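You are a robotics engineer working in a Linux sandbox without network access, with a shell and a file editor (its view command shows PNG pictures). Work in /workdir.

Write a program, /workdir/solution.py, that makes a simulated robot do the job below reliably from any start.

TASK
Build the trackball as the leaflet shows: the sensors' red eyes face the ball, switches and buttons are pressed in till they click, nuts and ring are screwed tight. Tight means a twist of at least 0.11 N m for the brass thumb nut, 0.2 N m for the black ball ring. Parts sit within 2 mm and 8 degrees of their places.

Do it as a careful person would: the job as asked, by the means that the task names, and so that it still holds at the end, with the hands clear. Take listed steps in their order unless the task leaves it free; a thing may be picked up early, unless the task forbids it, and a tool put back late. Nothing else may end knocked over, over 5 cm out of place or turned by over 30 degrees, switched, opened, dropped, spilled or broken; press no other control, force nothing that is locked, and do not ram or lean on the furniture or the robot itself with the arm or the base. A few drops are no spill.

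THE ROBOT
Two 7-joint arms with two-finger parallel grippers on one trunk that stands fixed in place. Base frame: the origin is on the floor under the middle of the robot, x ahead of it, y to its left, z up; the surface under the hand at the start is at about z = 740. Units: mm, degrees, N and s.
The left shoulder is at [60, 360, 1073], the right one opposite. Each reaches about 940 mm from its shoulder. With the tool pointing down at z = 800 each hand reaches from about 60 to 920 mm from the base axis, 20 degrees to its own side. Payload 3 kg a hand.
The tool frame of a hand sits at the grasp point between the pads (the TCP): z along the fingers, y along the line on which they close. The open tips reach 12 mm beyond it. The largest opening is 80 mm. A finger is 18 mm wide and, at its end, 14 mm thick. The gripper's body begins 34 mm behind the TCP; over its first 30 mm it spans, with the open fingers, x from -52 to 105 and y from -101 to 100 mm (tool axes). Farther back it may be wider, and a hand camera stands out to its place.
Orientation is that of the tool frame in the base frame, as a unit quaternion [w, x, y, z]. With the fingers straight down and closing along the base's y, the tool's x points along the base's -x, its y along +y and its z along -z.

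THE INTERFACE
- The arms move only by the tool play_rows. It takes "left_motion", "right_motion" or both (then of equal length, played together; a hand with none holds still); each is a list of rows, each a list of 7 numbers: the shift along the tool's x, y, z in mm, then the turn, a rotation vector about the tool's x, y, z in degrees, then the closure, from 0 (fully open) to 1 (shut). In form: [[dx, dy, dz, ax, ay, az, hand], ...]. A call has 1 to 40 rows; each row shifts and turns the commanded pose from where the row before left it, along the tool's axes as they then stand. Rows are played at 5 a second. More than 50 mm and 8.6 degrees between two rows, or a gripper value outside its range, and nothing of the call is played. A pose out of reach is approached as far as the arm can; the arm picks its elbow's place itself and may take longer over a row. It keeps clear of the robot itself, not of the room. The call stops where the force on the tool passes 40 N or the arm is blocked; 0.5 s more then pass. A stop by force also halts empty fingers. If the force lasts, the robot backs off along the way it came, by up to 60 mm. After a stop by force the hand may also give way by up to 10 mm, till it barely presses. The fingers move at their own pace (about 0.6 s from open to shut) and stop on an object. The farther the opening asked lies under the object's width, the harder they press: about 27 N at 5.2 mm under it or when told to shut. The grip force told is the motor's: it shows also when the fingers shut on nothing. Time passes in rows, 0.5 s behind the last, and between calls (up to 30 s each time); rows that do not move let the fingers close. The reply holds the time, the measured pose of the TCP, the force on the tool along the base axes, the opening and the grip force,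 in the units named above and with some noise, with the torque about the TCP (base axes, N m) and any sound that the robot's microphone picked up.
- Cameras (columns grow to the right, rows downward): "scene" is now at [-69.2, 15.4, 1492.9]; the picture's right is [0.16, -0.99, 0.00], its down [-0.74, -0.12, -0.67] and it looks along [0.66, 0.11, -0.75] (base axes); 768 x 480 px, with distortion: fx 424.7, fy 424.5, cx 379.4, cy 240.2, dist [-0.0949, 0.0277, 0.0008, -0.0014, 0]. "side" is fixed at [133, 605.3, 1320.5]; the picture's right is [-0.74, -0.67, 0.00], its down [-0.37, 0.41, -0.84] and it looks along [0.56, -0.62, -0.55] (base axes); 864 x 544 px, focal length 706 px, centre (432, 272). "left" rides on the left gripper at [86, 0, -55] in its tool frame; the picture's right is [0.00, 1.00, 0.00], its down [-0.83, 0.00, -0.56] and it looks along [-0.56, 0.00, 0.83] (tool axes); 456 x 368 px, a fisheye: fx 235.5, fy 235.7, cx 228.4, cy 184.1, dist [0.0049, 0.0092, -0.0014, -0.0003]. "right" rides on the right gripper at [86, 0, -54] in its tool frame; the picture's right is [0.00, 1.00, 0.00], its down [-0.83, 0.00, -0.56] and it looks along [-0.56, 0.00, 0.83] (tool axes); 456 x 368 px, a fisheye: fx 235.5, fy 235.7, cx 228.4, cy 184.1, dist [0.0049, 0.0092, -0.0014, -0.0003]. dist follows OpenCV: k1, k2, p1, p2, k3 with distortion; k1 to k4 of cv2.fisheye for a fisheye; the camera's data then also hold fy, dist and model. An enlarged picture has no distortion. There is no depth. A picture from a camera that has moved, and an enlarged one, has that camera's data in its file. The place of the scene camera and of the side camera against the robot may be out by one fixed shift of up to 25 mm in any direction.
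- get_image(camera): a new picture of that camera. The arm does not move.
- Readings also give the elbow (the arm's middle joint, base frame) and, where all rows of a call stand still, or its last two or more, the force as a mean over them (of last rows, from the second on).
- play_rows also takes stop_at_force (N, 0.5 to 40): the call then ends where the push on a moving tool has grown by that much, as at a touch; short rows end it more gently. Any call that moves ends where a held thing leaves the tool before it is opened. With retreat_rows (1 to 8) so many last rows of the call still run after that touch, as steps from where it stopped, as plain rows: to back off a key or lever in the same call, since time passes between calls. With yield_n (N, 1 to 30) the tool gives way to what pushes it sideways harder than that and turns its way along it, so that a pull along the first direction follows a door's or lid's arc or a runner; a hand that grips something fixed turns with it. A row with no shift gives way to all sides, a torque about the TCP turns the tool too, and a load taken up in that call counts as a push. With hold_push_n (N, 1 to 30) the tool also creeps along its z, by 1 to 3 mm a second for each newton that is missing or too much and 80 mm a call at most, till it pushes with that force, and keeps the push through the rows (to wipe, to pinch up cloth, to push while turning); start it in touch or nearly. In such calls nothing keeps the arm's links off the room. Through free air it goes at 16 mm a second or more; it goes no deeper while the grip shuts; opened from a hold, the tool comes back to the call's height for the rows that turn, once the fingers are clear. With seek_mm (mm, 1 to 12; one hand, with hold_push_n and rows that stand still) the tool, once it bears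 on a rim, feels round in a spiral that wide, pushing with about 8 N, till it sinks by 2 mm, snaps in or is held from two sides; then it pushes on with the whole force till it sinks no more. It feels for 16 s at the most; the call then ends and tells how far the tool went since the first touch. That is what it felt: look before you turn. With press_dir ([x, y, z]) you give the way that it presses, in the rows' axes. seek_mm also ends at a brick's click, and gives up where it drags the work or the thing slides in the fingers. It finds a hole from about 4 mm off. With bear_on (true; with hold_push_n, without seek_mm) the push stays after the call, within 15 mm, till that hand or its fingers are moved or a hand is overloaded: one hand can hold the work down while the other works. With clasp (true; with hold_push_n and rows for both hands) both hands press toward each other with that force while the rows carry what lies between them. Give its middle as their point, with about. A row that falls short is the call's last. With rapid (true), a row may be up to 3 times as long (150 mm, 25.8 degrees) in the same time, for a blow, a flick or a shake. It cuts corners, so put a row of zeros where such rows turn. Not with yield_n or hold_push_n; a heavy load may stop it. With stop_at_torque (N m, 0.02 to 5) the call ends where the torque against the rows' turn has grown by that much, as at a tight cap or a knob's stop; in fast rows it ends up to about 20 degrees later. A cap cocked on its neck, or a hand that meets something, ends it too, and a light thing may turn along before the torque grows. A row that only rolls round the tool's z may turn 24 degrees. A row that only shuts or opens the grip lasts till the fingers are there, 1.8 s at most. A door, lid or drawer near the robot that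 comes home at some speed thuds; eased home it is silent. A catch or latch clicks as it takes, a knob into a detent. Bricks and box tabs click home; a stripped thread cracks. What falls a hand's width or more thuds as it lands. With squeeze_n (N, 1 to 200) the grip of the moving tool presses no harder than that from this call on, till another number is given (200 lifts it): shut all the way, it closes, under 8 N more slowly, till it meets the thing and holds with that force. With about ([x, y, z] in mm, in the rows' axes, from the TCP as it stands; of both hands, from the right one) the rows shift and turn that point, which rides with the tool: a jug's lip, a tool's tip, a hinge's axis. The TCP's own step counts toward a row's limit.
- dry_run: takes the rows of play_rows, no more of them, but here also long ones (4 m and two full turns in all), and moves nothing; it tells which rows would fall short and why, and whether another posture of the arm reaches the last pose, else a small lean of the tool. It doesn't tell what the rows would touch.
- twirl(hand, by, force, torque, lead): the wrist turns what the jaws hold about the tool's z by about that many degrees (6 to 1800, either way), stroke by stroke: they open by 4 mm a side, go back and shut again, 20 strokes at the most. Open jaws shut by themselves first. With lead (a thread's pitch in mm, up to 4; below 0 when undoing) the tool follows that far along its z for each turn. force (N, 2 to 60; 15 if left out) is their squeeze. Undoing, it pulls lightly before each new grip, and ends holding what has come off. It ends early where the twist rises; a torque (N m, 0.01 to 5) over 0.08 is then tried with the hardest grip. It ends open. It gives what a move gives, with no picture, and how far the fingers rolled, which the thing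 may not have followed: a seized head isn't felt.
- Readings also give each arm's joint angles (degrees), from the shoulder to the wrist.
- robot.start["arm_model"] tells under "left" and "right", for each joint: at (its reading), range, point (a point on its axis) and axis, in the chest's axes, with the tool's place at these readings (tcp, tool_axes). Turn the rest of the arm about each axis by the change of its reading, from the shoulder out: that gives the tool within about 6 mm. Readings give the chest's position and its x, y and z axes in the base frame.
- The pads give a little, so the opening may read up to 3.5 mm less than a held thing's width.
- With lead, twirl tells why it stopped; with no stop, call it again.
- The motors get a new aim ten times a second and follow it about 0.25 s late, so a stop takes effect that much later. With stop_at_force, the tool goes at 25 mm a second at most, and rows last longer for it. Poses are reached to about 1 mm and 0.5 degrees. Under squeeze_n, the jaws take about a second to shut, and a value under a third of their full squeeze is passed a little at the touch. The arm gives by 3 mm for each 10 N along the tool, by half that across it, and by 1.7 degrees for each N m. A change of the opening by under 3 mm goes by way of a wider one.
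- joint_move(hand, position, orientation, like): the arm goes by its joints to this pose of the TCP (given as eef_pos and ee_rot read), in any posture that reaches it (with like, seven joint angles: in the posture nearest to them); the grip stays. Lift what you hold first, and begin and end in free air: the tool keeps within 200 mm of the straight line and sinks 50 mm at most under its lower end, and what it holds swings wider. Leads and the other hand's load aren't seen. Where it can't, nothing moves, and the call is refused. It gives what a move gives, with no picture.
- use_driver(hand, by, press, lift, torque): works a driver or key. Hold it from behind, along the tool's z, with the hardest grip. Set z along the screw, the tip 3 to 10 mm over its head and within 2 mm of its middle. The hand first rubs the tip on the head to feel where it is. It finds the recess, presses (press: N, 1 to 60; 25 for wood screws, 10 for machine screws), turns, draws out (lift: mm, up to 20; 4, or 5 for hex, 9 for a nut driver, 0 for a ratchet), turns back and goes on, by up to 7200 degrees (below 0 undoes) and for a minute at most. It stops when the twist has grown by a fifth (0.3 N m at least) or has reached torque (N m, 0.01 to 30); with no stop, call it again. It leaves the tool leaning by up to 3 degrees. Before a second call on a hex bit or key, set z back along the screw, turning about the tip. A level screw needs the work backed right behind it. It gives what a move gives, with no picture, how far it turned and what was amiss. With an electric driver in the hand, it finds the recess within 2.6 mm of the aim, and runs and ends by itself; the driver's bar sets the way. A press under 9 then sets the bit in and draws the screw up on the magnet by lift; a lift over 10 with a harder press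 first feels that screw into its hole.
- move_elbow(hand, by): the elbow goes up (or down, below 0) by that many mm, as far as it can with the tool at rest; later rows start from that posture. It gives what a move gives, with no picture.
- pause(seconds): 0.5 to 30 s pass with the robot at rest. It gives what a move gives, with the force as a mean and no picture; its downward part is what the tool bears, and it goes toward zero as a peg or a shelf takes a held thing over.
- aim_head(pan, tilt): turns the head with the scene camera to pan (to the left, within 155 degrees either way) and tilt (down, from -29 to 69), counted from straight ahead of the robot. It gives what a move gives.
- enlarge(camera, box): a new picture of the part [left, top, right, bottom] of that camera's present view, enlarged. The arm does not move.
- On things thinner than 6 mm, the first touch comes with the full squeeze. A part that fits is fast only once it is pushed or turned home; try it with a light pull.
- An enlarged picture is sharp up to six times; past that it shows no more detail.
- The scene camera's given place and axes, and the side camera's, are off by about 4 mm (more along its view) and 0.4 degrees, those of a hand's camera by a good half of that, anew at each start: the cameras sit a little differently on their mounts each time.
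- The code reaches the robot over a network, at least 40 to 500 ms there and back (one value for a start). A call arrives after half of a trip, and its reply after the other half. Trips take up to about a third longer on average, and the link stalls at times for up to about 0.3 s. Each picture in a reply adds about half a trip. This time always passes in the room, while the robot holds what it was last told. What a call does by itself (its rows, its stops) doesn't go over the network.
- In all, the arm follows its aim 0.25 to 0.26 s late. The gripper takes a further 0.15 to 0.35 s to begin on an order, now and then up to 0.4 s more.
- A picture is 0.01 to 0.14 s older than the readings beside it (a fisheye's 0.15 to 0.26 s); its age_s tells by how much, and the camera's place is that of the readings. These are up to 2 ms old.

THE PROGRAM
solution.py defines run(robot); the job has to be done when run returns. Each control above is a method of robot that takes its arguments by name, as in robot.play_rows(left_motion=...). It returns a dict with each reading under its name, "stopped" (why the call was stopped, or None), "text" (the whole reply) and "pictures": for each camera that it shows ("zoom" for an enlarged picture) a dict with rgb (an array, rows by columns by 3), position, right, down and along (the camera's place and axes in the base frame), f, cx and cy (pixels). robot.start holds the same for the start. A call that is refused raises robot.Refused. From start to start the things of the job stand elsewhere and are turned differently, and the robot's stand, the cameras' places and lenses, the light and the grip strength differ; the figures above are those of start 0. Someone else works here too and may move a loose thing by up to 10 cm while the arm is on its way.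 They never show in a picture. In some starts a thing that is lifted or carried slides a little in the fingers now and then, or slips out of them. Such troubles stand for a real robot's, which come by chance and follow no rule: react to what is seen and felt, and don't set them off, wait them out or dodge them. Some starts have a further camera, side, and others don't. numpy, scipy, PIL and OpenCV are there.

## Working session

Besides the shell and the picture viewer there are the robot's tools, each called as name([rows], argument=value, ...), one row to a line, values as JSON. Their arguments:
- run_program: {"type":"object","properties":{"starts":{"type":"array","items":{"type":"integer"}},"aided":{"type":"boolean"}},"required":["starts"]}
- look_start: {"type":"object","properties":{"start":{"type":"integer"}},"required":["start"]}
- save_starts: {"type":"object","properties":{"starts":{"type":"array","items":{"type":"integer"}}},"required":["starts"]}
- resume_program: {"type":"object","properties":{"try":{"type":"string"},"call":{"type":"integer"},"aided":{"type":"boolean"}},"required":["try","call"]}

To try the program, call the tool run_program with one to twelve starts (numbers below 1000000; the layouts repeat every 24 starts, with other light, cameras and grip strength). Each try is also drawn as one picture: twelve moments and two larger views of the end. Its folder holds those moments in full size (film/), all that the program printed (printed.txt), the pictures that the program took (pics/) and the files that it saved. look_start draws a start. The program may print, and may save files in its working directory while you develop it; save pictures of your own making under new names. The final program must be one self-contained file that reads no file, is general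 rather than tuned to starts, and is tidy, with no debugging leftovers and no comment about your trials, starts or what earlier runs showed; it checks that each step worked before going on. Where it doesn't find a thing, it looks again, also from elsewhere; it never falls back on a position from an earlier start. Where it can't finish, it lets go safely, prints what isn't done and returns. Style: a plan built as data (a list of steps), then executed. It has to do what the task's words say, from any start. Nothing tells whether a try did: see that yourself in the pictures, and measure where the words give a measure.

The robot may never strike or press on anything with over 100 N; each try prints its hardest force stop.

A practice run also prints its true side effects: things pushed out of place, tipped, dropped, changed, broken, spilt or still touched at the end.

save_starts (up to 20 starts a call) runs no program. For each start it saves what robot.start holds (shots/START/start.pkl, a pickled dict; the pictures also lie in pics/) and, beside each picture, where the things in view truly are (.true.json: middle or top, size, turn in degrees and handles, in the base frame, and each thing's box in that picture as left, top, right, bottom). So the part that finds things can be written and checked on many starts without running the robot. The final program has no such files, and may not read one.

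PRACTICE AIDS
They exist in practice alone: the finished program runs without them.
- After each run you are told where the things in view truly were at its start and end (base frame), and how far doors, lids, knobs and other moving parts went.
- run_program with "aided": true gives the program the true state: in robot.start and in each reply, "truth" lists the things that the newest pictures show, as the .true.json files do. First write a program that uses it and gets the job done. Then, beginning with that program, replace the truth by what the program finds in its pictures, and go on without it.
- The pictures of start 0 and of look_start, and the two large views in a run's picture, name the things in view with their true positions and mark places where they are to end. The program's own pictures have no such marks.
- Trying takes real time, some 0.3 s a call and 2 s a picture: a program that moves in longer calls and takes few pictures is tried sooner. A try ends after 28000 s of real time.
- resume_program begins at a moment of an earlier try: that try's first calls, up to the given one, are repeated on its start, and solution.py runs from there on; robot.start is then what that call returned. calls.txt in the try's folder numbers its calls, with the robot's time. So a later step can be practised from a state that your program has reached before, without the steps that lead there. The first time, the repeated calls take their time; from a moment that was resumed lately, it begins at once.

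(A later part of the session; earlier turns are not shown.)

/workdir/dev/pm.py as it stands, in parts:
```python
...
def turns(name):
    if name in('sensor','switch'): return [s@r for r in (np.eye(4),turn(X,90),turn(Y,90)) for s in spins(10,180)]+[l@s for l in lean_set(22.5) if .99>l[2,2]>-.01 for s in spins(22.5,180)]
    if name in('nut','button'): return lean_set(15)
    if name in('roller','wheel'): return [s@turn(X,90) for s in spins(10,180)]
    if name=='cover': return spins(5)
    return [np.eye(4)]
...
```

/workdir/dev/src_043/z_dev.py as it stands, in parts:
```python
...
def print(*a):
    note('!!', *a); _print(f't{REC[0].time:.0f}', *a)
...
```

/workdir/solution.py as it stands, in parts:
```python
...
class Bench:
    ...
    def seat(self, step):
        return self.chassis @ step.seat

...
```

run_program(starts=[72,73,74,75,76,77,78,79,80,81,82,83])

```text
start 72: the program ran to its end; ended at 1134 s after 597 calls; force stops 0; side effects: none; picture: runs/043_start72/film.png
truly, at the start (base frame, mm): steel roller middle [568.0, 138.0, 759.0], turned -90.0 degrees; steel roller middle [616.0, 138.0, 759.0], turned -90.0 degrees; steel roller middle [664.0, 138.0, 759.0], turned -90.0 degrees; blue sensor middle [745.0, -107.0, 757.0], turned -140.0 degrees; blue sensor middle [644.0, -209.0, 757.0], turned 175.0 degrees; grey scroll wheel middle [732.0, 138.0, 763.0], turned -90.0 degrees; trackball cover middle [603.0, -110.0, 762.0], turned 89.0 degrees; yellow ball middle [792.0, 195.0, 769.0], turned -137.0 degrees; teal click switch middle [495.0, 189.0, 749.0], turned -169.0 degrees; teal click switch middle [704.0, 339.0, 749.0], turned 129.0 degrees; brass thumb nut middle [566.0, 180.0, 756.0], turned 80.0 degrees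; brass thumb nut middle [593.0, -210.0, 756.0], turned -56.0 degrees; brass thumb nut middle [741.0, -11.0, 756.0], turned 1.0 degrees; black ball ring middle [760.0, -166.0, 752.0], turned -90.0 degrees; red button middle [397.0, 170.0, 749.0], turned -17.0 degrees; red button middle [498.0, 286.0, 749.0], turned -108.0 degrees
truly, at the end (base frame, mm): steel roller middle [648.0, 2.0, 769.0], turned -30.0 degrees; steel roller middle [648.0, 38.0, 769.0], turned -150.0 degrees; steel roller middle [680.0, 20.0, 769.0], turned -90.0 degrees; blue sensor middle [677.0, 52.0, 769.0], turned -30.0 degrees; blue sensor middle [677.0, -12.0, 769.0], turned -150.0 degrees; grey scroll wheel middle [598.0, 21.0, 776.0], turned -90.0 degrees; trackball cover middle [632.0, 21.0, 774.0], turned -90.0 degrees; yellow ball middle [659.0, 20.0, 786.0], turned -152.0 degrees; teal click switch middle [599.0, 51.0, 768.0], turned -90.0 degrees; teal click switch middle [598.0, -9.0, 768.0], turned 90.0 degrees; brass thumb nut middle [566.0, 21.0, 794.0], turned -169.0 degrees; brass thumb nut middle [698.0, -18.0, 794.0], turned -146.0 degrees; brass thumb nut middle [699.0, 58.0, 794.0], turned 77.0 degrees; black ball ring middle [658.0, 21.0, 790.0], turned -112.0 degrees; red button middle [598.0, 51.0, 786.0], turned 24.0 degrees; red button middle [598.0, -9.0, 786.0], turned 155.0 degrees
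The trackball is built.

start 73: the program ran to its end; ended at 1175 s after 631 calls; force stops 0; side effects: none; picture: runs/043_start73/film.png
truly, at the start (base frame, mm): steel roller middle [568.0, 138.0, 759.0], turned -90.0 degrees; steel roller middle [616.0, 138.0, 759.0], turned -90.0 degrees; steel roller middle [664.0, 138.0, 759.0], turned -90.0 degrees; blue sensor middle [493.0, 69.0, 750.0], turned 81.0 degrees; blue sensor middle [779.0, 61.0, 757.0], turned 30.0 degrees; grey scroll wheel middle [732.0, 138.0, 763.0], turned -90.0 degrees; trackball cover middle [518.0, -115.0, 761.0], turned -105.0 degrees; yellow ball middle [776.0, 258.0, 769.0], turned 177.0 degrees; teal click switch middle [697.0, 320.0, 749.0], turned 110.0 degrees; teal click switch middle [664.0, 262.0, 755.0], turned -68.0 degrees; brass thumb nut middle [775.0, 173.0, 756.0], turned -154.0 degrees; brass thumb nut middle [730.0, 178.0, 756.0], turned -88.0 degrees; brass thumb nut middle [610.0, -216.0, 756.0], turned 129.0 degrees; black ball ring middle [680.0, -190.0, 752.0], turned -87.0 degrees; red button middle [495.0, 362.0, 749.0], turned -139.0 degrees; red button middle [508.0, 22.0, 754.0], turned 42.0 degrees
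truly, at the end (base frame, mm): steel roller middle [647.0, 3.0, 769.0], turned -30.0 degrees; steel roller middle [647.0, 39.0, 769.0], turned 30.0 degrees; steel roller middle [679.0, 21.0, 769.0], turned -90.0 degrees; blue sensor middle [677.0, -11.0, 769.0], turned -150.0 degrees; blue sensor middle [676.0, 53.0, 769.0], turned -29.0 degrees; grey scroll wheel middle [598.0, 21.0, 776.0], turned -90.0 degrees; trackball cover middle [631.0, 20.0, 774.0], turned -89.0 degrees; yellow ball middle [658.0, 21.0, 786.0], turned 162.0 degrees; teal click switch middle [598.0, -10.0, 768.0], turned 90.0 degrees; teal click switch middle [598.0, 50.0, 768.0], turned -89.0 degrees; brass thumb nut middle [697.0, 59.0, 794.0], turned -91.0 degrees; brass thumb nut middle [565.0, 20.0, 794.0], turned 0.0 degrees; brass thumb nut middle [698.0, -17.0, 794.0], turned -7.0 degrees; black ball ring middle [657.0, 21.0, 790.0], turned 6.0 degrees; red button middle [597.0, -10.0, 786.0], turned 127.0 degrees; red button middle [597.0, 50.0, 786.0], turned 19.0 degrees
The trackball is built.

start 74: the program ran to its end; ended at 1176 s after 636 calls; force stops 0; side effects: none; picture: runs/043_start74/film.png
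truly, at the start (base frame, mm): steel roller middle [568.0, 138.0, 759.0], turned -90.0 degrees; steel roller middle [616.0, 138.0, 759.0], turned -90.0 degrees; steel roller middle [664.0, 138.0, 759.0], turned -90.0 degrees; blue sensor middle [634.0, -71.0, 757.0], turned -127.0 degrees; blue sensor middle [617.0, -170.0, 757.0], turned -15.0 degrees; grey scroll wheel middle [732.0, 138.0, 763.0], turned -90.0 degrees; trackball cover middle [524.0, -144.0, 762.0], turned -180.0 degrees; yellow ball middle [702.0, 278.0, 769.0], turned 68.0 degrees; teal click switch middle [762.0, 184.0, 755.0], turned -64.0 degrees; teal click switch middle [662.0, 188.0, 755.0], turned 93.0 degrees; brass thumb nut middle [785.0, -165.0, 756.0], turned 31.0 degrees; brass thumb nut middle [743.0, -223.0, 756.0], turned 102.0 degrees; brass thumb nut middle [490.0, -9.0, 749.0], turned 79.0 degrees; black ball ring middle [717.0, -109.0, 752.0], turned -48.0 degrees; red button middle [576.0, 327.0, 749.0], turned 27.0 degrees; red button middle [758.0, 18.0, 756.0], turned -42.0 degrees
truly, at the end (base frame, mm): steel roller middle [652.0, 3.0, 769.0], turned -29.0 degrees; steel roller middle [652.0, 39.0, 769.0], turned -149.0 degrees; steel roller middle [684.0, 22.0, 769.0], turned -89.0 degrees; blue sensor middle [681.0, 54.0, 769.0], turned -29.0 degrees; blue sensor middle [682.0, -11.0, 769.0], turned -149.0 degrees; grey scroll wheel middle [603.0, 20.0, 776.0], turned -90.0 degrees; trackball cover middle [637.0, 20.0, 774.0], turned -89.0 degrees; yellow ball middle [663.0, 21.0, 786.0], turned 38.0 degrees; teal click switch middle [603.0, -10.0, 768.0], turned -89.0 degrees; teal click switch middle [602.0, 50.0, 768.0], turned 90.0 degrees; brass thumb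 nut middle [702.0, 60.0, 794.0], turned -148.0 degrees; brass thumb nut middle [704.0, -16.0, 794.0], turned -144.0 degrees; brass thumb nut middle [570.0, 19.0, 794.0], turned 153.0 degrees; black ball ring middle [663.0, 21.0, 790.0], turned 4.0 degrees; red button middle [604.0, -10.0, 786.0], turned 17.0 degrees; red button middle [602.0, 50.0, 786.0], turned 6.0 degrees
The trackball is built.

start 75: the program ran to its end; ended at 1316 s after 688 calls; force stops 0; side effects: none; picture: runs/043_start75/film.png
truly, at the start (base frame, mm): steel roller middle [568.0, 38.0, 759.0], turned -90.0 degrees; steel roller middle [616.0, 38.0, 759.0], turned -90.0 degrees; steel roller middle [664.0, 38.0, 759.0], turned -90.0 degrees; blue sensor middle [500.0, 23.0, 749.0], turned 2.0 degrees; blue sensor middle [695.0, 62.0, 757.0], turned 70.0 degrees; grey scroll wheel middle [732.0, 38.0, 763.0], turned -90.0 degrees; trackball cover middle [618.0, -230.0, 762.0], turned -90.0 degrees; yellow ball middle [497.0, 140.0, 762.0], turned -113.0 degrees; teal click switch middle [477.0, 29.0, 749.0], turned -73.0 degrees; teal click switch middle [731.0, 90.0, 755.0], turned 47.0 degrees; brass thumb nut middle [799.0, -53.0, 756.0], turned 38.0 degrees; brass thumb nut middle [608.0, -328.0, 756.0], turned 140.0 degrees; brass thumb nut middle [799.0, -119.0, 756.0], turned -92.0 degrees; black ball ring middle [768.0, -293.0, 752.0], turned -124.0 degrees; red button middle [538.0, 217.0, 749.0], turned 138.0 degrees; red button middle [635.0, 255.0, 749.0], turned -53.0 degrees
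truly, at the end (base frame, mm): steel roller middle [648.0, -100.0, 769.0], turned -30.0 degrees; steel roller middle [648.0, -63.0, 769.0], turned -150.0 degrees; steel roller middle [679.0, -82.0, 769.0], turned -90.0 degrees; blue sensor middle [677.0, -114.0, 769.0], turned -150.0 degrees; blue sensor middle [677.0, -50.0, 769.0], turned -30.0 degrees; grey scroll wheel middle [599.0, -82.0, 776.0], turned -90.0 degrees; trackball cover middle [633.0, -82.0, 774.0], turned -90.0 degrees; yellow ball middle [659.0, -82.0, 786.0], turned -128.0 degrees; teal click switch middle [599.0, -52.0, 768.0], turned -91.0 degrees; teal click switch middle [598.0, -112.0, 768.0], turned -91.0 degrees; brass thumb nut middle [565.0, -82.0, 794.0], turned 55.0 degrees; brass thumb nut middle [698.0, -120.0, 794.0], turned 11.0 degrees; brass thumb nut middle [699.0, -44.0, 794.0], turned 97.0 degrees; black ball ring middle [659.0, -82.0, 790.0], turned -148.0 degrees; red button middle [599.0, -52.0, 786.0], turned 120.0 degrees; red button middle [599.0, -112.0, 786.0], turned -84.0 degrees
cover: the cover is no longer where it was
The trackball is built.

start 76: the program ran to its end; ended at 1445 s after 701 calls; force stops 0; side effects: none; picture: runs/043_start76/film.png
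truly, at the start (base frame, mm): steel roller middle [568.0, 138.0, 759.0], turned -90.0 degrees; steel roller middle [616.0, 138.0, 759.0], turned -90.0 degrees; steel roller middle [664.0, 138.0, 759.0], turned -90.0 degrees; blue sensor middle [497.0, 141.0, 750.0], turned 6.0 degrees; blue sensor middle [724.0, -96.0, 757.0], turned -88.0 degrees; grey scroll wheel middle [732.0, 138.0, 763.0], turned -90.0 degrees; trackball cover middle [529.0, -142.0, 762.0], turned -29.0 degrees; yellow ball middle [491.0, 270.0, 762.0], turned -131.0 degrees; teal click switch middle [674.0, 180.0, 755.0], turned -143.0 degrees; teal click switch middle [701.0, 356.0, 749.0], turned 149.0 degrees; brass thumb nut middle [694.0, -201.0, 756.0], turned -12.0 degrees; brass thumb nut middle [783.0, 25.0, 756.0], turned 162.0 degrees; brass thumb nut middle [644.0, -87.0, 756.0], turned 38.0 degrees; black ball ring middle [774.0, -201.0, 752.0], turned -80.0 degrees; red button middle [511.0, 71.0, 752.0], turned 109.0 degrees; red button middle [783.0, 231.0, 756.0], turned -138.0 degrees
truly, at the end (base frame, mm): steel roller middle [649.0, 2.0, 769.0], turned 150.0 degrees; steel roller middle [649.0, 38.0, 769.0], turned -150.0 degrees; steel roller middle [681.0, 20.0, 769.0], turned -90.0 degrees; blue sensor middle [678.0, -12.0, 769.0], turned -149.0 degrees; blue sensor middle [678.0, 52.0, 769.0], turned -30.0 degrees; grey scroll wheel middle [600.0, 20.0, 776.0], turned -90.0 degrees; trackball cover middle [634.0, 19.0, 774.0], turned -90.0 degrees; yellow ball middle [660.0, 20.0, 786.0], turned -146.0 degrees; teal click switch middle [600.0, 50.0, 768.0], turned 90.0 degrees; teal click switch middle [600.0, -10.0, 768.0], turned 90.0 degrees; brass thumb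 nut middle [700.0, 58.0, 794.0], turned -85.0 degrees; brass thumb nut middle [700.0, -18.0, 794.0], turned -3.0 degrees; brass thumb nut middle [567.0, 20.0, 794.0], turned 161.0 degrees; black ball ring middle [660.0, 20.0, 790.0], turned -117.0 degrees; red button middle [600.0, 49.0, 786.0], turned 170.0 degrees; red button middle [600.0, -11.0, 786.0], turned 169.0 degrees
cover: the cover has shifted in the fingers
cover: the left hand was stopped: stopped in row 10 (left hand): the force on the tool changed by as much as was asked; the commanded pose now lies on the row's line, as far along as the tool got
cover: the left hand was stopped: stopped in row 10 (left hand): the force on the tool changed by as much as was asked; the commanded pose now lies on the row's line, as far along as the tool got
thumb nut 3: a nut is not where it was seen
The trackball is built.

start 77: the program ran to its end; ended at 1348 s after 676 calls; force stops 0; side effects: none; picture: runs/043_start77/film.png
truly, at the start (base frame, mm): steel roller middle [568.0, 38.0, 759.0], turned -90.0 degrees; steel roller middle [616.0, 38.0, 759.0], turned -90.0 degrees; steel roller middle [664.0, 38.0, 759.0], turned -90.0 degrees; blue sensor middle [806.0, -150.0, 757.0], turned -68.0 degrees; blue sensor middle [804.0, -47.0, 757.0], turned 153.0 degrees; grey scroll wheel middle [732.0, 38.0, 763.0], turned -90.0 degrees; trackball cover middle [528.0, -266.0, 762.0], turned 113.0 degrees; yellow ball middle [506.0, 210.0, 762.0], turned 85.0 degrees; teal click switch middle [450.0, 93.0, 749.0], turned -65.0 degrees; teal click switch middle [659.0, 233.0, 749.0], turned -139.0 degrees; brass thumb nut middle [740.0, -120.0, 756.0], turned 2.0 degrees; brass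 thumb nut middle [735.0, -152.0, 756.0], turned -84.0 degrees; brass thumb nut middle [766.0, -20.0, 756.0], turned -177.0 degrees; black ball ring middle [747.0, -253.0, 752.0], turned -90.0 degrees; red button middle [660.0, 125.0, 758.0], turned -90.0 degrees; red button middle [653.0, 181.0, 758.0], turned 49.0 degrees
truly, at the end (base frame, mm): steel roller middle [651.0, -97.0, 769.0], turned -29.0 degrees; steel roller middle [650.0, -60.0, 769.0], turned 31.0 degrees; steel roller middle [682.0, -77.0, 769.0], turned -89.0 degrees; blue sensor middle [680.0, -110.0, 769.0], turned -149.0 degrees; blue sensor middle [679.0, -46.0, 769.0], turned -29.0 degrees; grey scroll wheel middle [601.0, -80.0, 776.0], turned -89.0 degrees; trackball cover middle [635.0, -78.0, 774.0], turned -88.0 degrees; yellow ball middle [661.0, -78.0, 786.0], turned 73.0 degrees; teal click switch middle [600.0, -49.0, 768.0], turned -88.0 degrees; teal click switch middle [601.0, -109.0, 768.0], turned 92.0 degrees; brass thumb nut middle [568.0, -80.0, 794.0], turned 60.0 degrees; brass thumb nut middle [702.0, -115.0, 794.0], turned -54.0 degrees; brass thumb nut middle [700.0, -39.0, 794.0], turned 29.0 degrees; black ball ring middle [661.0, -78.0, 790.0], turned -29.0 degrees; red button middle [600.0, -49.0, 786.0], turned -84.0 degrees; red button middle [602.0, -109.0, 786.0], turned 30.0 degrees
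scroll wheel: the wheel is no longer in the fingers
The trackball is built.

start 78: the program ran to its end; ended at 1347 s after 635 calls; force stops 0; side effects: none; picture: runs/043_start78/film.png
truly, at the start (base frame, mm): steel roller middle [568.0, 38.0, 759.0], turned -90.0 degrees; steel roller middle [616.0, 38.0, 759.0], turned -90.0 degrees; steel roller middle [664.0, 38.0, 759.0], turned -90.0 degrees; blue sensor middle [749.0, 173.0, 757.0], turned -22.0 degrees; blue sensor middle [525.0, 25.0, 757.0], turned -113.0 degrees; grey scroll wheel middle [732.0, 38.0, 763.0], turned -90.0 degrees; trackball cover middle [591.0, -212.0, 762.0], turned 87.0 degrees; yellow ball middle [550.0, 115.0, 769.0], turned -62.0 degrees; teal click switch middle [548.0, 176.0, 755.0], turned -107.0 degrees; teal click switch middle [748.0, -8.0, 755.0], turned -165.0 degrees; brass thumb nut middle [799.0, 85.0, 756.0], turned 21.0 degrees; brass thumb nut middle [805.0, -95.0, 756.0], turned 93.0 degrees; brass thumb nut middle [497.0, -91.0, 749.0], turned 141.0 degrees; black ball ring middle [765.0, -295.0, 752.0], turned 164.0 degrees; red button middle [788.0, 131.0, 756.0], turned 14.0 degrees; red button middle [700.0, 219.0, 749.0], turned -91.0 degrees
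truly, at the end (base frame, mm): steel roller middle [649.0, -98.0, 769.0], turned -30.0 degrees; steel roller middle [648.0, -61.0, 769.0], turned 30.0 degrees; steel roller middle [680.0, -79.0, 769.0], turned -90.0 degrees; blue sensor middle [678.0, -111.0, 769.0], turned -150.0 degrees; blue sensor middle [678.0, -48.0, 769.0], turned -30.0 degrees; grey scroll wheel middle [600.0, -80.0, 776.0], turned -90.0 degrees; trackball cover middle [634.0, -79.0, 774.0], turned -89.0 degrees; yellow ball middle [659.0, -79.0, 786.0], turned -76.0 degrees; teal click switch middle [600.0, -110.0, 768.0], turned 90.0 degrees; teal click switch middle [599.0, -50.0, 768.0], turned -90.0 degrees; brass thumb nut middle [700.0, -117.0, 794.0], turned -28.0 degrees; brass thumb nut middle [699.0, -41.0, 794.0], turned 67.0 degrees; brass thumb nut middle [566.0, -80.0, 794.0], turned -7.0 degrees; black ball ring middle [660.0, -79.0, 790.0], turned 140.0 degrees; red button middle [600.0, -50.0, 786.0], turned -18.0 degrees; red button middle [600.0, -110.0, 786.0], turned -109.0 degrees
The trackball is built.

start 79: the program ran to its end; ended at 1366 s after 703 calls; force stops 0; side effects: none; picture: runs/043_start79/film.png
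truly, at the start (base frame, mm): steel roller middle [568.0, 238.0, 759.0], turned -90.0 degrees; steel roller middle [616.0, 238.0, 759.0], turned -90.0 degrees; steel roller middle [664.0, 238.0, 759.0], turned -90.0 degrees; blue sensor middle [744.0, -135.0, 757.0], turned 177.0 degrees; blue sensor middle [650.0, 198.0, 757.0], turned 81.0 degrees; grey scroll wheel middle [732.0, 238.0, 763.0], turned -90.0 degrees; trackball cover middle [568.0, -7.0, 762.0], turned 87.0 degrees; yellow ball middle [501.0, 423.0, 762.0], turned -48.0 degrees; teal click switch middle [751.0, 163.0, 755.0], turned -45.0 degrees; teal click switch middle [500.0, 156.0, 749.0], turned 142.0 degrees; brass thumb nut middle [728.0, 42.0, 756.0], turned 131.0 degrees; brass thumb nut middle [738.0, 80.0, 756.0], turned -126.0 degrees; brass thumb nut middle [656.0, -121.0, 756.0], turned -124.0 degrees; black ball ring middle [760.0, -66.0, 752.0], turned -90.0 degrees; red button middle [505.0, 297.0, 749.0], turned 59.0 degrees; red button middle [501.0, 219.0, 754.0], turned 88.0 degrees
truly, at the end (base frame, mm): steel roller middle [646.0, 102.0, 769.0], turned 149.0 degrees; steel roller middle [646.0, 138.0, 769.0], turned -151.0 degrees; steel roller middle [678.0, 120.0, 769.0], turned -91.0 degrees; blue sensor middle [674.0, 88.0, 769.0], turned -151.0 degrees; blue sensor middle [675.0, 152.0, 769.0], turned -31.0 degrees; grey scroll wheel middle [597.0, 121.0, 776.0], turned -91.0 degrees; trackball cover middle [630.0, 121.0, 774.0], turned -91.0 degrees; yellow ball middle [657.0, 120.0, 786.0], turned -78.0 degrees; teal click switch middle [596.0, 91.0, 768.0], turned -91.0 degrees; teal click switch middle [597.0, 151.0, 768.0], turned 89.0 degrees; brass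 thumb nut middle [697.0, 158.0, 794.0], turned 179.0 degrees; brass thumb nut middle [564.0, 121.0, 794.0], turned -90.0 degrees; brass thumb nut middle [696.0, 82.0, 794.0], turned 116.0 degrees; black ball ring middle [656.0, 121.0, 790.0], turned 127.0 degrees; red button middle [596.0, 92.0, 786.0], turned 17.0 degrees; red button middle [597.0, 152.0, 786.0], turned -43.0 degrees
cover: the cover has shifted in the fingers
thumb nut 1: the left hand was stopped: stopped in row 3 (left hand): the force on the tool changed by as much as was asked; the commanded pose now lies on the row's line, as far along as the tool got
The trackball is built.

start 80: the program ran to its end; ended at 1410 s after 684 calls; force stops 0; side effects: none; picture: runs/043_start80/film.png
truly, at the start (base frame, mm): steel roller middle [568.0, 38.0, 759.0], turned -90.0 degrees; steel roller middle [616.0, 38.0, 759.0], turned -90.0 degrees; steel roller middle [664.0, 38.0, 759.0], turned -90.0 degrees; blue sensor middle [502.0, -131.0, 744.0], turned 62.0 degrees; blue sensor middle [707.0, -180.0, 757.0], turned 68.0 degrees; grey scroll wheel middle [732.0, 38.0, 763.0], turned -90.0 degrees; trackball cover middle [545.0, -231.0, 762.0], turned 84.0 degrees; yellow ball middle [660.0, 198.0, 773.0], turned -95.0 degrees; teal click switch middle [530.0, -98.0, 755.0], turned -45.0 degrees; teal click switch middle [470.0, -24.0, 749.0], turned -119.0 degrees; brass thumb nut middle [737.0, -117.0, 756.0], turned 76.0 degrees; brass thumb nut middle [764.0, -190.0, 756.0], turned -90.0 degrees; brass thumb nut middle [777.0, -102.0, 756.0], turned -4.0 degrees; black ball ring middle [760.0, -266.0, 752.0], turned -90.0 degrees; red button middle [511.0, 176.0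, 752.0], turned 176.0 degrees; red button middle [745.0, 176.0, 756.0], turned -179.0 degrees
truly, at the end (base frame, mm): steel roller middle [653.0, -98.0, 769.0], turned -32.0 degrees; steel roller middle [654.0, -62.0, 769.0], turned 28.0 degrees; steel roller middle [685.0, -80.0, 769.0], turned -92.0 degrees; blue sensor middle [682.0, -112.0, 769.0], turned -152.0 degrees; blue sensor middle [683.0, -48.0, 769.0], turned -31.0 degrees; grey scroll wheel middle [604.0, -79.0, 776.0], turned -92.0 degrees; trackball cover middle [638.0, -79.0, 774.0], turned -92.0 degrees; yellow ball middle [664.0, -80.0, 786.0], turned -112.0 degrees; teal click switch middle [605.0, -48.0, 768.0], turned -92.0 degrees; teal click switch middle [603.0, -108.0, 768.0], turned -92.0 degrees; brass thumb nut middle [571.0, -77.0, 794.0], turned -75.0 degrees; brass thumb nut middle [703.0, -119.0, 794.0], turned 126.0 degrees; brass thumb nut middle [705.0, -43.0, 794.0], turned -171.0 degrees; black ball ring middle [664.0, -80.0, 790.0], turned -126.0 degrees; red button middle [605.0, -48.0, 786.0], turned -170.0 degrees; red button middle [604.0, -108.0, 786.0], turned 164.0 degrees
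switch 2: the switch is no longer where it was
The trackball is built.

start 81: the program ran to its end; ended at 1605 s after 892 calls; force stops 0; side effects: none; picture: runs/043_start81/film.png
truly, at the start (base frame, mm): steel roller middle [618.0, 238.0, 759.0], turned -90.0 degrees; steel roller middle [666.0, 238.0, 759.0], turned -90.0 degrees; steel roller middle [714.0, 238.0, 759.0], turned -90.0 degrees; blue sensor middle [585.0, 274.0, 757.0], turned -126.0 degrees; blue sensor middle [784.0, 18.0, 757.0], turned -57.0 degrees; grey scroll wheel middle [782.0, 238.0, 763.0], turned -90.0 degrees; trackball cover middle [668.0, -30.0, 762.0], turned -90.0 degrees; yellow ball middle [649.0, 366.0, 769.0], turned -37.0 degrees; teal click switch middle [434.0, 311.0, 749.0], turned -93.0 degrees; teal click switch middle [750.0, 473.0, 749.0], turned 20.0 degrees; brass thumb nut middle [609.0, -114.0, 756.0], turned 38.0 degrees; brass thumb nut middle [688.0, -116.0, 756.0], turned -111.0 degrees; brass thumb nut middle [834.0, 99.0, 756.0], turned -63.0 degrees; black ball ring middle [800.0, -76.0, 752.0], turned -122.0 degrees; red button middle [809.0, 381.0, 757.0], turned -135.0 degrees; red button middle [555.0, 118.0, 753.0], turned 85.0 degrees
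truly, at the end (base frame, mm): steel roller middle [699.0, 135.0, 769.0], turned -151.0 degrees; steel roller middle [698.0, 99.0, 769.0], turned -31.0 degrees; steel roller middle [730.0, 116.0, 769.0], turned 89.0 degrees; blue sensor middle [728.0, 148.0, 769.0], turned -31.0 degrees; blue sensor middle [727.0, 84.0, 769.0], turned -151.0 degrees; grey scroll wheel middle [649.0, 118.0, 776.0], turned -92.0 degrees; trackball cover middle [684.0, 116.0, 774.0], turned -91.0 degrees; yellow ball middle [709.0, 116.0, 786.0], turned -69.0 degrees; teal click switch middle [650.0, 148.0, 768.0], turned 88.0 degrees; teal click switch middle [648.0, 88.0, 768.0], turned -92.0 degrees; brass thumb nut middle [748.0, 77.0, 794.0], turned -134.0 degrees; brass thumb nut middle [750.0, 153.0, 794.0], turned 70.0 degrees; brass thumb nut middle [616.0, 119.0, 794.0], turned 156.0 degrees; black ball ring middle [710.0, 116.0, 790.0], turned -123.0 degrees; red button middle [649.0, 87.0, 786.0], turned -157.0 degrees; red button middle [650.0, 147.0, 786.0], turned 69.0 degrees
roller 2: the left hand was stopped: stopped in row 20 (left hand): the held thing left the tool; the commanded pose is now the measured one
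roller 2: the roller is no longer in the fingers
cover: the cover is no longer where it was
The trackball is built.

start 82: the program ran to its end; ended at 1172 s after 630 calls; force stops 0; side effects: none; picture: runs/043_start82/film.png
truly, at the start (base frame, mm): steel roller middle [568.0, 38.0, 759.0], turned -90.0 degrees; steel roller middle [616.0, 38.0, 759.0], turned -90.0 degrees; steel roller middle [664.0, 38.0, 759.0], turned -90.0 degrees; blue sensor middle [796.0, -43.0, 757.0], turned -39.0 degrees; blue sensor middle [792.0, -334.0, 757.0], turned -109.0 degrees; grey scroll wheel middle [732.0, 38.0, 763.0], turned -90.0 degrees; trackball cover middle [618.0, -230.0, 762.0], turned -90.0 degrees; yellow ball middle [504.0, 27.0, 762.0], turned -106.0 degrees; teal click switch middle [751.0, 170.0, 755.0], turned -138.0 degrees; teal click switch middle [513.0, 215.0, 749.0], turned -115.0 degrees; brass thumb nut middle [496.0, -101.0, 749.0], turned -63.0 degrees; brass thumb nut middle [592.0, -7.0, 756.0], turned 91.0 degrees; brass thumb nut middle [789.0, -192.0, 756.0], turned 9.0 degrees; black ball ring middle [780.0, -265.0, 752.0], turned -7.0 degrees; red button middle [432.0, 60.0, 749.0], turned -110.0 degrees; red button middle [506.0, 107.0, 749.0], turned 109.0 degrees
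truly, at the end (base frame, mm): steel roller middle [650.0, -97.0, 769.0], turned -30.0 degrees; steel roller middle [650.0, -61.0, 769.0], turned -150.0 degrees; steel roller middle [682.0, -79.0, 769.0], turned -90.0 degrees; blue sensor middle [679.0, -47.0, 769.0], turned -30.0 degrees; blue sensor middle [679.0, -111.0, 769.0], turned -150.0 degrees; grey scroll wheel middle [601.0, -79.0, 776.0], turned -90.0 degrees; trackball cover middle [635.0, -79.0, 774.0], turned -90.0 degrees; yellow ball middle [661.0, -79.0, 786.0], turned -121.0 degrees; teal click switch middle [601.0, -49.0, 768.0], turned -90.0 degrees; teal click switch middle [601.0, -109.0, 768.0], turned 90.0 degrees; brass thumb nut middle [568.0, -80.0, 794.0], turned 58.0 degrees; brass thumb nut middle [700.0, -41.0, 794.0], turned -168.0 degrees; brass thumb nut middle [701.0, -117.0, 794.0], turned -166.0 degrees; black ball ring middle [661.0, -79.0, 790.0], turned -24.0 degrees; red button middle [601.0, -109.0, 786.0], turned -139.0 degrees; red button middle [601.0, -49.0, 786.0], turned 37.0 degrees
The trackball is built.

start 83: the program ran to its end; ended at 1173 s after 647 calls; force stops 0; side effects: none; picture: runs/043_start83/film.png
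truly, at the start (base frame, mm): steel roller middle [568.0, 38.0, 759.0], turned -90.0 degrees; steel roller middle [616.0, 38.0, 759.0], turned -90.0 degrees; steel roller middle [664.0, 38.0, 759.0], turned -90.0 degrees; blue sensor middle [804.0, -159.0, 757.0], turned 81.0 degrees; blue sensor middle [608.0, -7.0, 757.0], turned 72.0 degrees; grey scroll wheel middle [732.0, 38.0, 763.0], turned -90.0 degrees; trackball cover middle [539.0, -246.0, 762.0], turned -133.0 degrees; yellow ball middle [491.0, 79.0, 762.0], turned -138.0 degrees; teal click switch middle [512.0, -129.0, 752.0], turned -22.0 degrees; teal click switch middle [679.0, -165.0, 755.0], turned 22.0 degrees; brass thumb nut middle [751.0, -99.0, 756.0], turned 83.0 degrees; brass thumb nut middle [703.0, -230.0, 756.0], turned -156.0 degrees; brass thumb nut middle [508.0, -58.0, 749.0], turned 91.0 degrees; black ball ring middle [740.0, -293.0, 752.0], turned 87.0 degrees; red button middle [596.0, 241.0, 749.0], turned 52.0 degrees; red button middle [644.0, 217.0, 749.0], turned -91.0 degrees
truly, at the end (base frame, mm): steel roller middle [647.0, -96.0, 769.0], turned -33.0 degrees; steel roller middle [649.0, -60.0, 769.0], turned -153.0 degrees; steel roller middle [680.0, -80.0, 769.0], turned -93.0 degrees; blue sensor middle [675.0, -112.0, 769.0], turned -153.0 degrees; blue sensor middle [679.0, -48.0, 769.0], turned -33.0 degrees; grey scroll wheel middle [599.0, -76.0, 776.0], turned -93.0 degrees; trackball cover middle [632.0, -78.0, 774.0], turned -93.0 degrees; yellow ball middle [659.0, -79.0, 786.0], turned -155.0 degrees; teal click switch middle [597.0, -106.0, 768.0], turned 86.0 degrees; teal click switch middle [600.0, -46.0, 768.0], turned 87.0 degrees; brass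 thumb nut middle [700.0, -43.0, 794.0], turned -52.0 degrees; brass thumb nut middle [697.0, -118.0, 794.0], turned 80.0 degrees; brass thumb nut middle [566.0, -74.0, 794.0], turned 138.0 degrees; black ball ring middle [658.0, -79.0, 790.0], turned 37.0 degrees; red button middle [597.0, -106.0, 786.0], turned -43.0 degrees; red button middle [599.0, -46.0, 786.0], turned -101.0 degrees
switch 1: the hand met something 8 mm above the switch
The trackball is built.
```

```bash
cd /workdir; cmp solution.py dev/prog_043.py && cmp solution.py runs/043_start72/solution.py && echo same; wc -l solution.py; grep -nE "\bopen\(|pickle|truth|json|start [0-9]|trial|debug" solution.py; grep -n "print(" solution.py; for s in $(seq 72 83); do echo -n "$s:$(grep -c joint_move runs/043_start$s/calls.txt) "; done; echo; cat runs/043_start76/printed.txt | cut -c1-150
python3 - <<'EOF'
# end positions as the run reported them (rounded to 1 mm and 1 degree), checked against the seats
import sys, numpy as np
sys.dont_write_bytecode=True
import solution as S
E={72:"648 2 -30,648 38 -150,680 20 -90|677 52 -30,677 -12 -150|598 21 -90|632 21 -90|659 20|599 51 -90,598 -9 90|566 21,698 -18,699 58|658 21|598 51,598 -9",
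73:"647 3 -30,647 39 30,679 21 -90|677 -11 -150,676 53 -29|598 21 -90|631 20 -89|658 21|598 -10 90,598 50 -89|697 59,565 20,698 -17|657 21|597 -10,597 50",
74:"652 3 -29,652 39 -149,684 22 -89|681 54 -29,682 -11 -149|603 20 -90|637 20 -89|663 21|603 -10 -89,602 50 90|702 60,704 -16,570 19|663 21|604 -10,602 50",
75:"648 -100 -30,648 -63 -150,679 -82 -90|677 -114 -150,677 -50 -30|599 -82 -90|633 -82 -90|659 -82|599 -52 -91,598 -112 -91|565 -82,698 -120,699 -44|659 -82|599 -52,599 -112",
76:"649 2 150,649 38 -150,681 20 -90|678 -12 -149,678 52 -30|600 20 -90|634 19 -90|660 20|600 50 90,600 -10 90|700 58,700 -18,567 20|660 20|600 49,600 -11",
77:"651 -97 -29,650 -60 31,682 -77 -89|680 -110 -149,679 -46 -29|601 -80 -89|635 -78 -88|661 -78|600 -49 -88,601 -109 92|568 -80,702 -115,700 -39|661 -78|600 -49,602 -109",
78:"649 -98 -30,648 -61 30,680 -79 -90|678 -111 -150,678 -48 -30|600 -80 -90|634 -79 -89|659 -79|600 -110 90,599 -50 -90|700 -117,699 -41,566 -80|660 -79|600 -50,600 -110",
79:"646 102 149,646 138 -151,678 120 -91|674 88 -151,675 152 -31|597 121 -91|630 121 -91|657 120|596 91 -91,597 151 89|697 158,564 121,696 82|656 121|596 92,597 152",
80:"653 -98 -32,654 -62 28,685 -80 -92|682 -112 -152,683 -48 -31|604 -79 -92|638 -79 -92|664 -80|605 -48 -92,603 -108 -92|571 -77,703 -119,705 -43|664 -80|605 -48,604 -108",
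81:"699 135 -151,698 99 -31,730 116 89|728 148 -31,727 84 -151|649 118 -92|684 116 -91|709 116|650 148 88,648 88 -92|748 77,750 153,616 119|710 116|649 87,650 147",
82:"650 -97 -30,650 -61 -150,682 -79 -90|679 -47 -30,679 -111 -150|601 -79 -90|635 -79 -90|661 -79|601 -49 -90,601 -109 90|568 -80,700 -41,701 -117|661 -79|601 -109,601 -49",
83:"647 -96 -33,649 -60 -153,680 -80 -93|675 -112 -153,679 -48 -33|599 -76 -93|632 -78 -93|659 -79|597 -106 86,600 -46 87|700 -43,697 -118,566 -74|658 -79|597 -106,599 -46"}
kinds=[S.ROLLER,S.SENSOR,S.WHEEL,S.COVER,S.BALL,S.SWITCH,S.NUT,S.RING,S.BUTTON]
for n,t in E.items():
    G=[[list(map(float,p.split())) for p in g.split(',')] for g in t.split('|')]
    o=np.array(G[3][0][:2]); P,Q,turns=[],[],[]
    for k,g in zip(kinds,G):
        steps=[s for s in S.PLAN if s.kind is k]
        for p in g:
            s=min(steps,key=lambda s:np.linalg.norm(s.seat[:2,3]+o-p[:2])); P.append(p[:2]); Q.append(s.seat[:2,3])
            if len(p)>2: turns.append((k,s,p[2]))
    P,Q=np.array(P),np.array(Q); p,q=P-P.mean(0),Q-Q.mean(0)
    a=np.arctan2((q[:,0]*p[:,1]-q[:,1]*p[:,0]).sum(),(q*p).sum()); R=np.array([[np.cos(a),-np.sin(a)],[np.sin(a),np.cos(a)]])
    def want(k,s):
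        b=np.degrees(np.arctan2(s.seat[1,3],s.seat[0,3]-26)); return (b-90) if k in (S.ROLLER,S.SENSOR) else -90
    err=[abs((t-np.degrees(a)-want(k,s)+m/2)%m-m/2) for k,s,t in turns for m in [360 if k in (S.SENSOR,S.COVER) else 180]]
    print(n,'worst offset %.1f mm, worst turn %.1f deg'%(np.linalg.norm(p-q@R.T,axis=1).max(),max(err)))
EOF
```

```text
same
1885 solution.py
1434:                print(f"{step.name}: {setback}")
1465:                print(f"clearing the {hand.side} hand: {setback}")
1745:            print(f"{step.name}: it stopped {gap():.1f} mm short of its seat")
1885:    print("Not done: " + ", ".join(step.name for step in left) if left else "The trackball is built.")
72:0 73:0 74:0 75:0 76:0 77:0 78:0 79:0 80:0 81:0 82:0 83:0 
cover: the cover has shifted in the fingers
cover: the left hand was stopped: stopped in row 10 (left hand): the force on the tool changed by as much as was asked; the commanded pose now lies on
cover: the left hand was stopped: stopped in row 10 (left hand): the force on the tool changed by as much as was asked; the commanded pose now lies on
thumb nut 3: a nut is not where it was seen
The trackball is built.
72 worst offset 1.1 mm, worst turn 0.5 deg
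73 worst offset 0.9 mm, worst turn 0.5 deg
74 worst offset 1.0 mm, worst turn 1.2 deg
75 worst offset 1.3 mm, worst turn 0.9 deg
76 worst offset 0.8 mm, worst turn 0.9 deg
77 worst offset 1.1 mm, worst turn 0.8 deg
78 worst offset 1.3 mm, worst turn 0.5 deg
79 worst offset 1.0 mm, worst turn 0.2 deg
80 worst offset 0.8 mm, worst turn 0.5 deg
81 worst offset 1.2 mm, worst turn 0.6 deg
82 worst offset 0.7 mm, worst turn 0.2 deg
83 worst offset 1.1 mm, worst turn 1.2 deg
```

View /workdir/runs/043_start76/film.png

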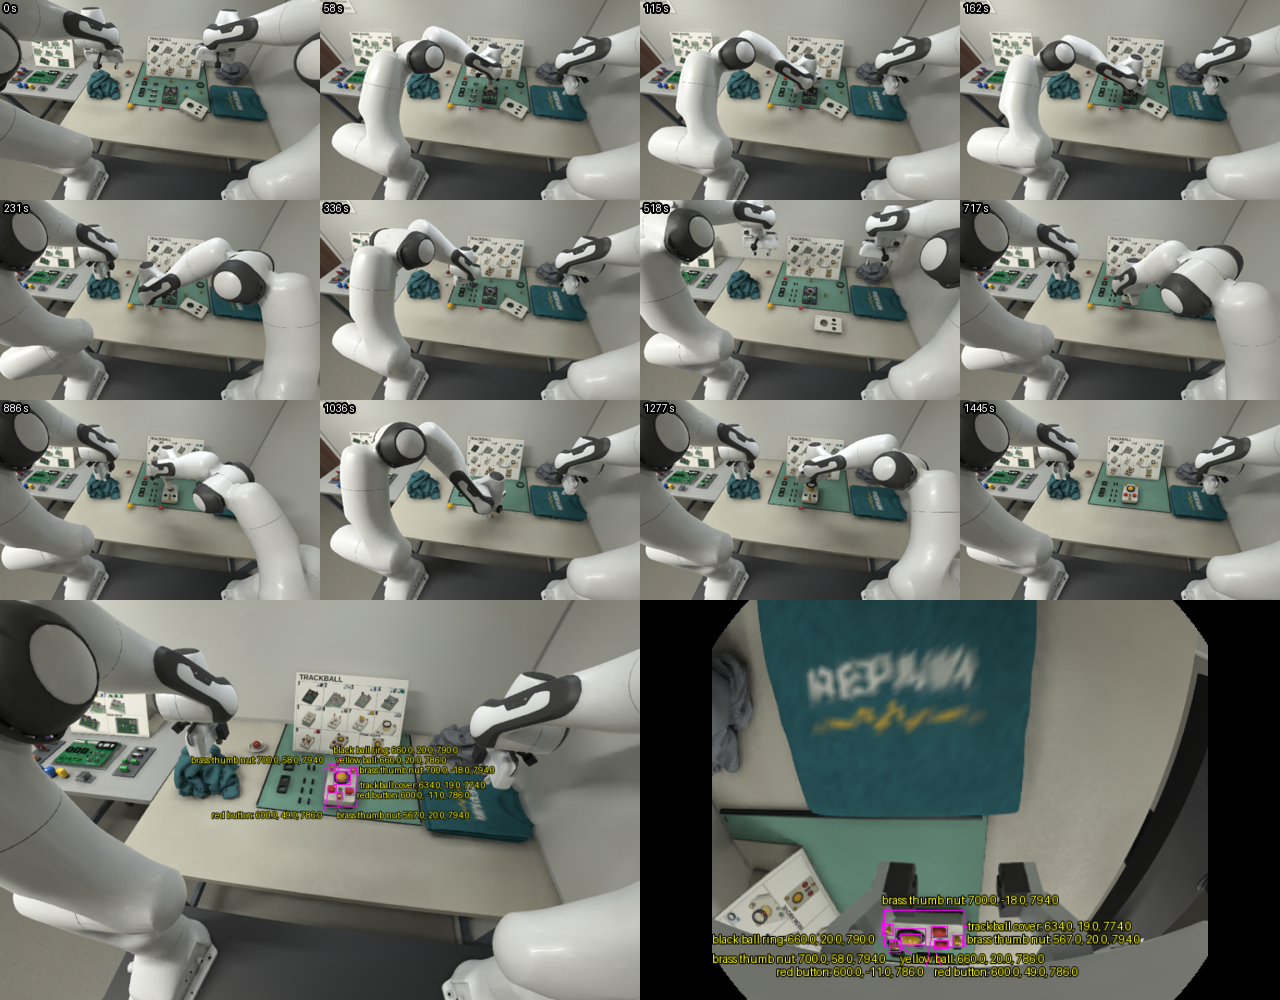

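View /workdir/runs/043_start81/film.png

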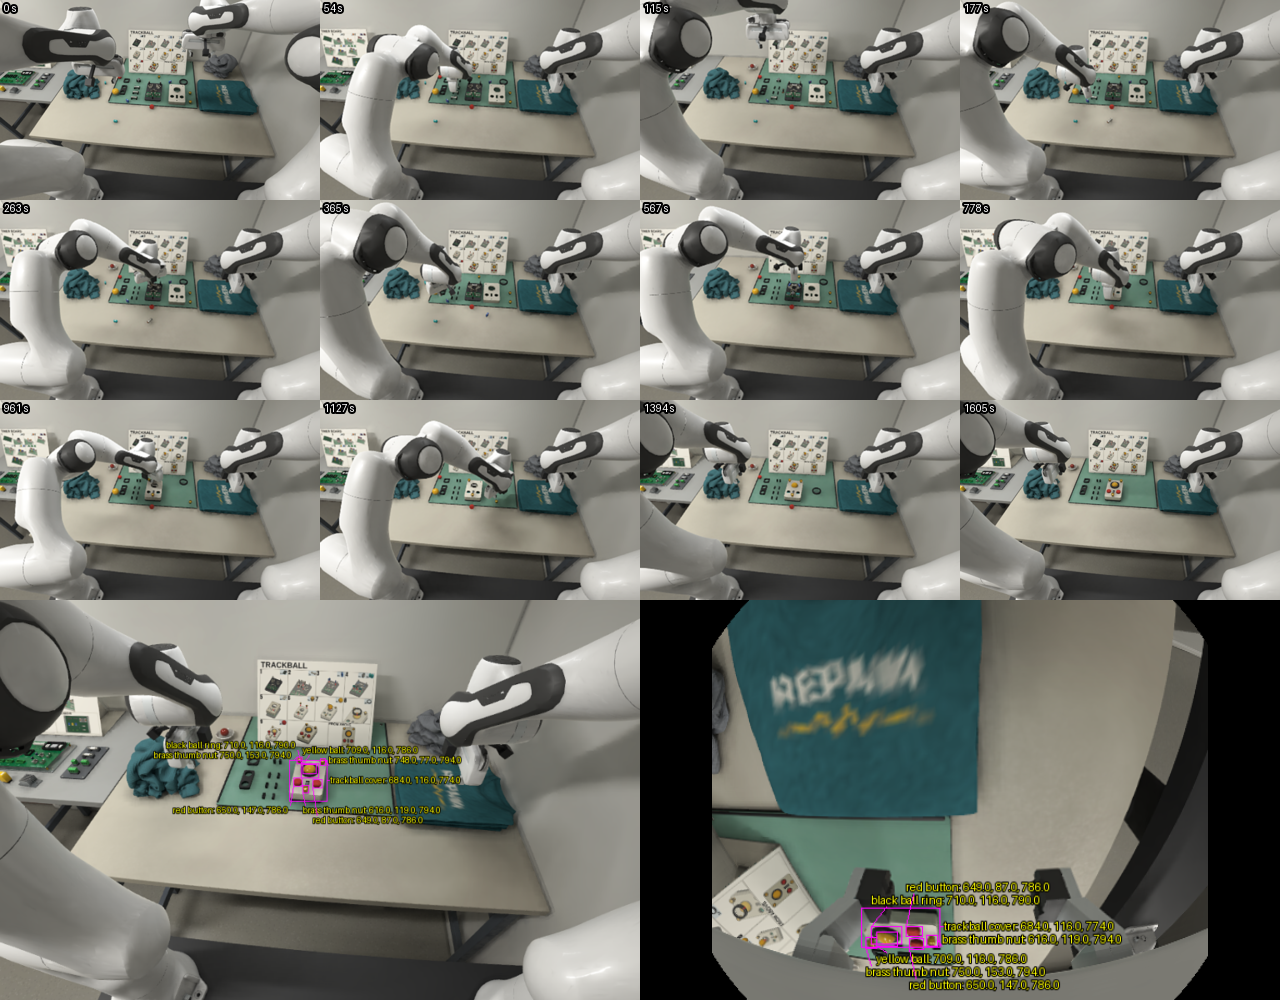

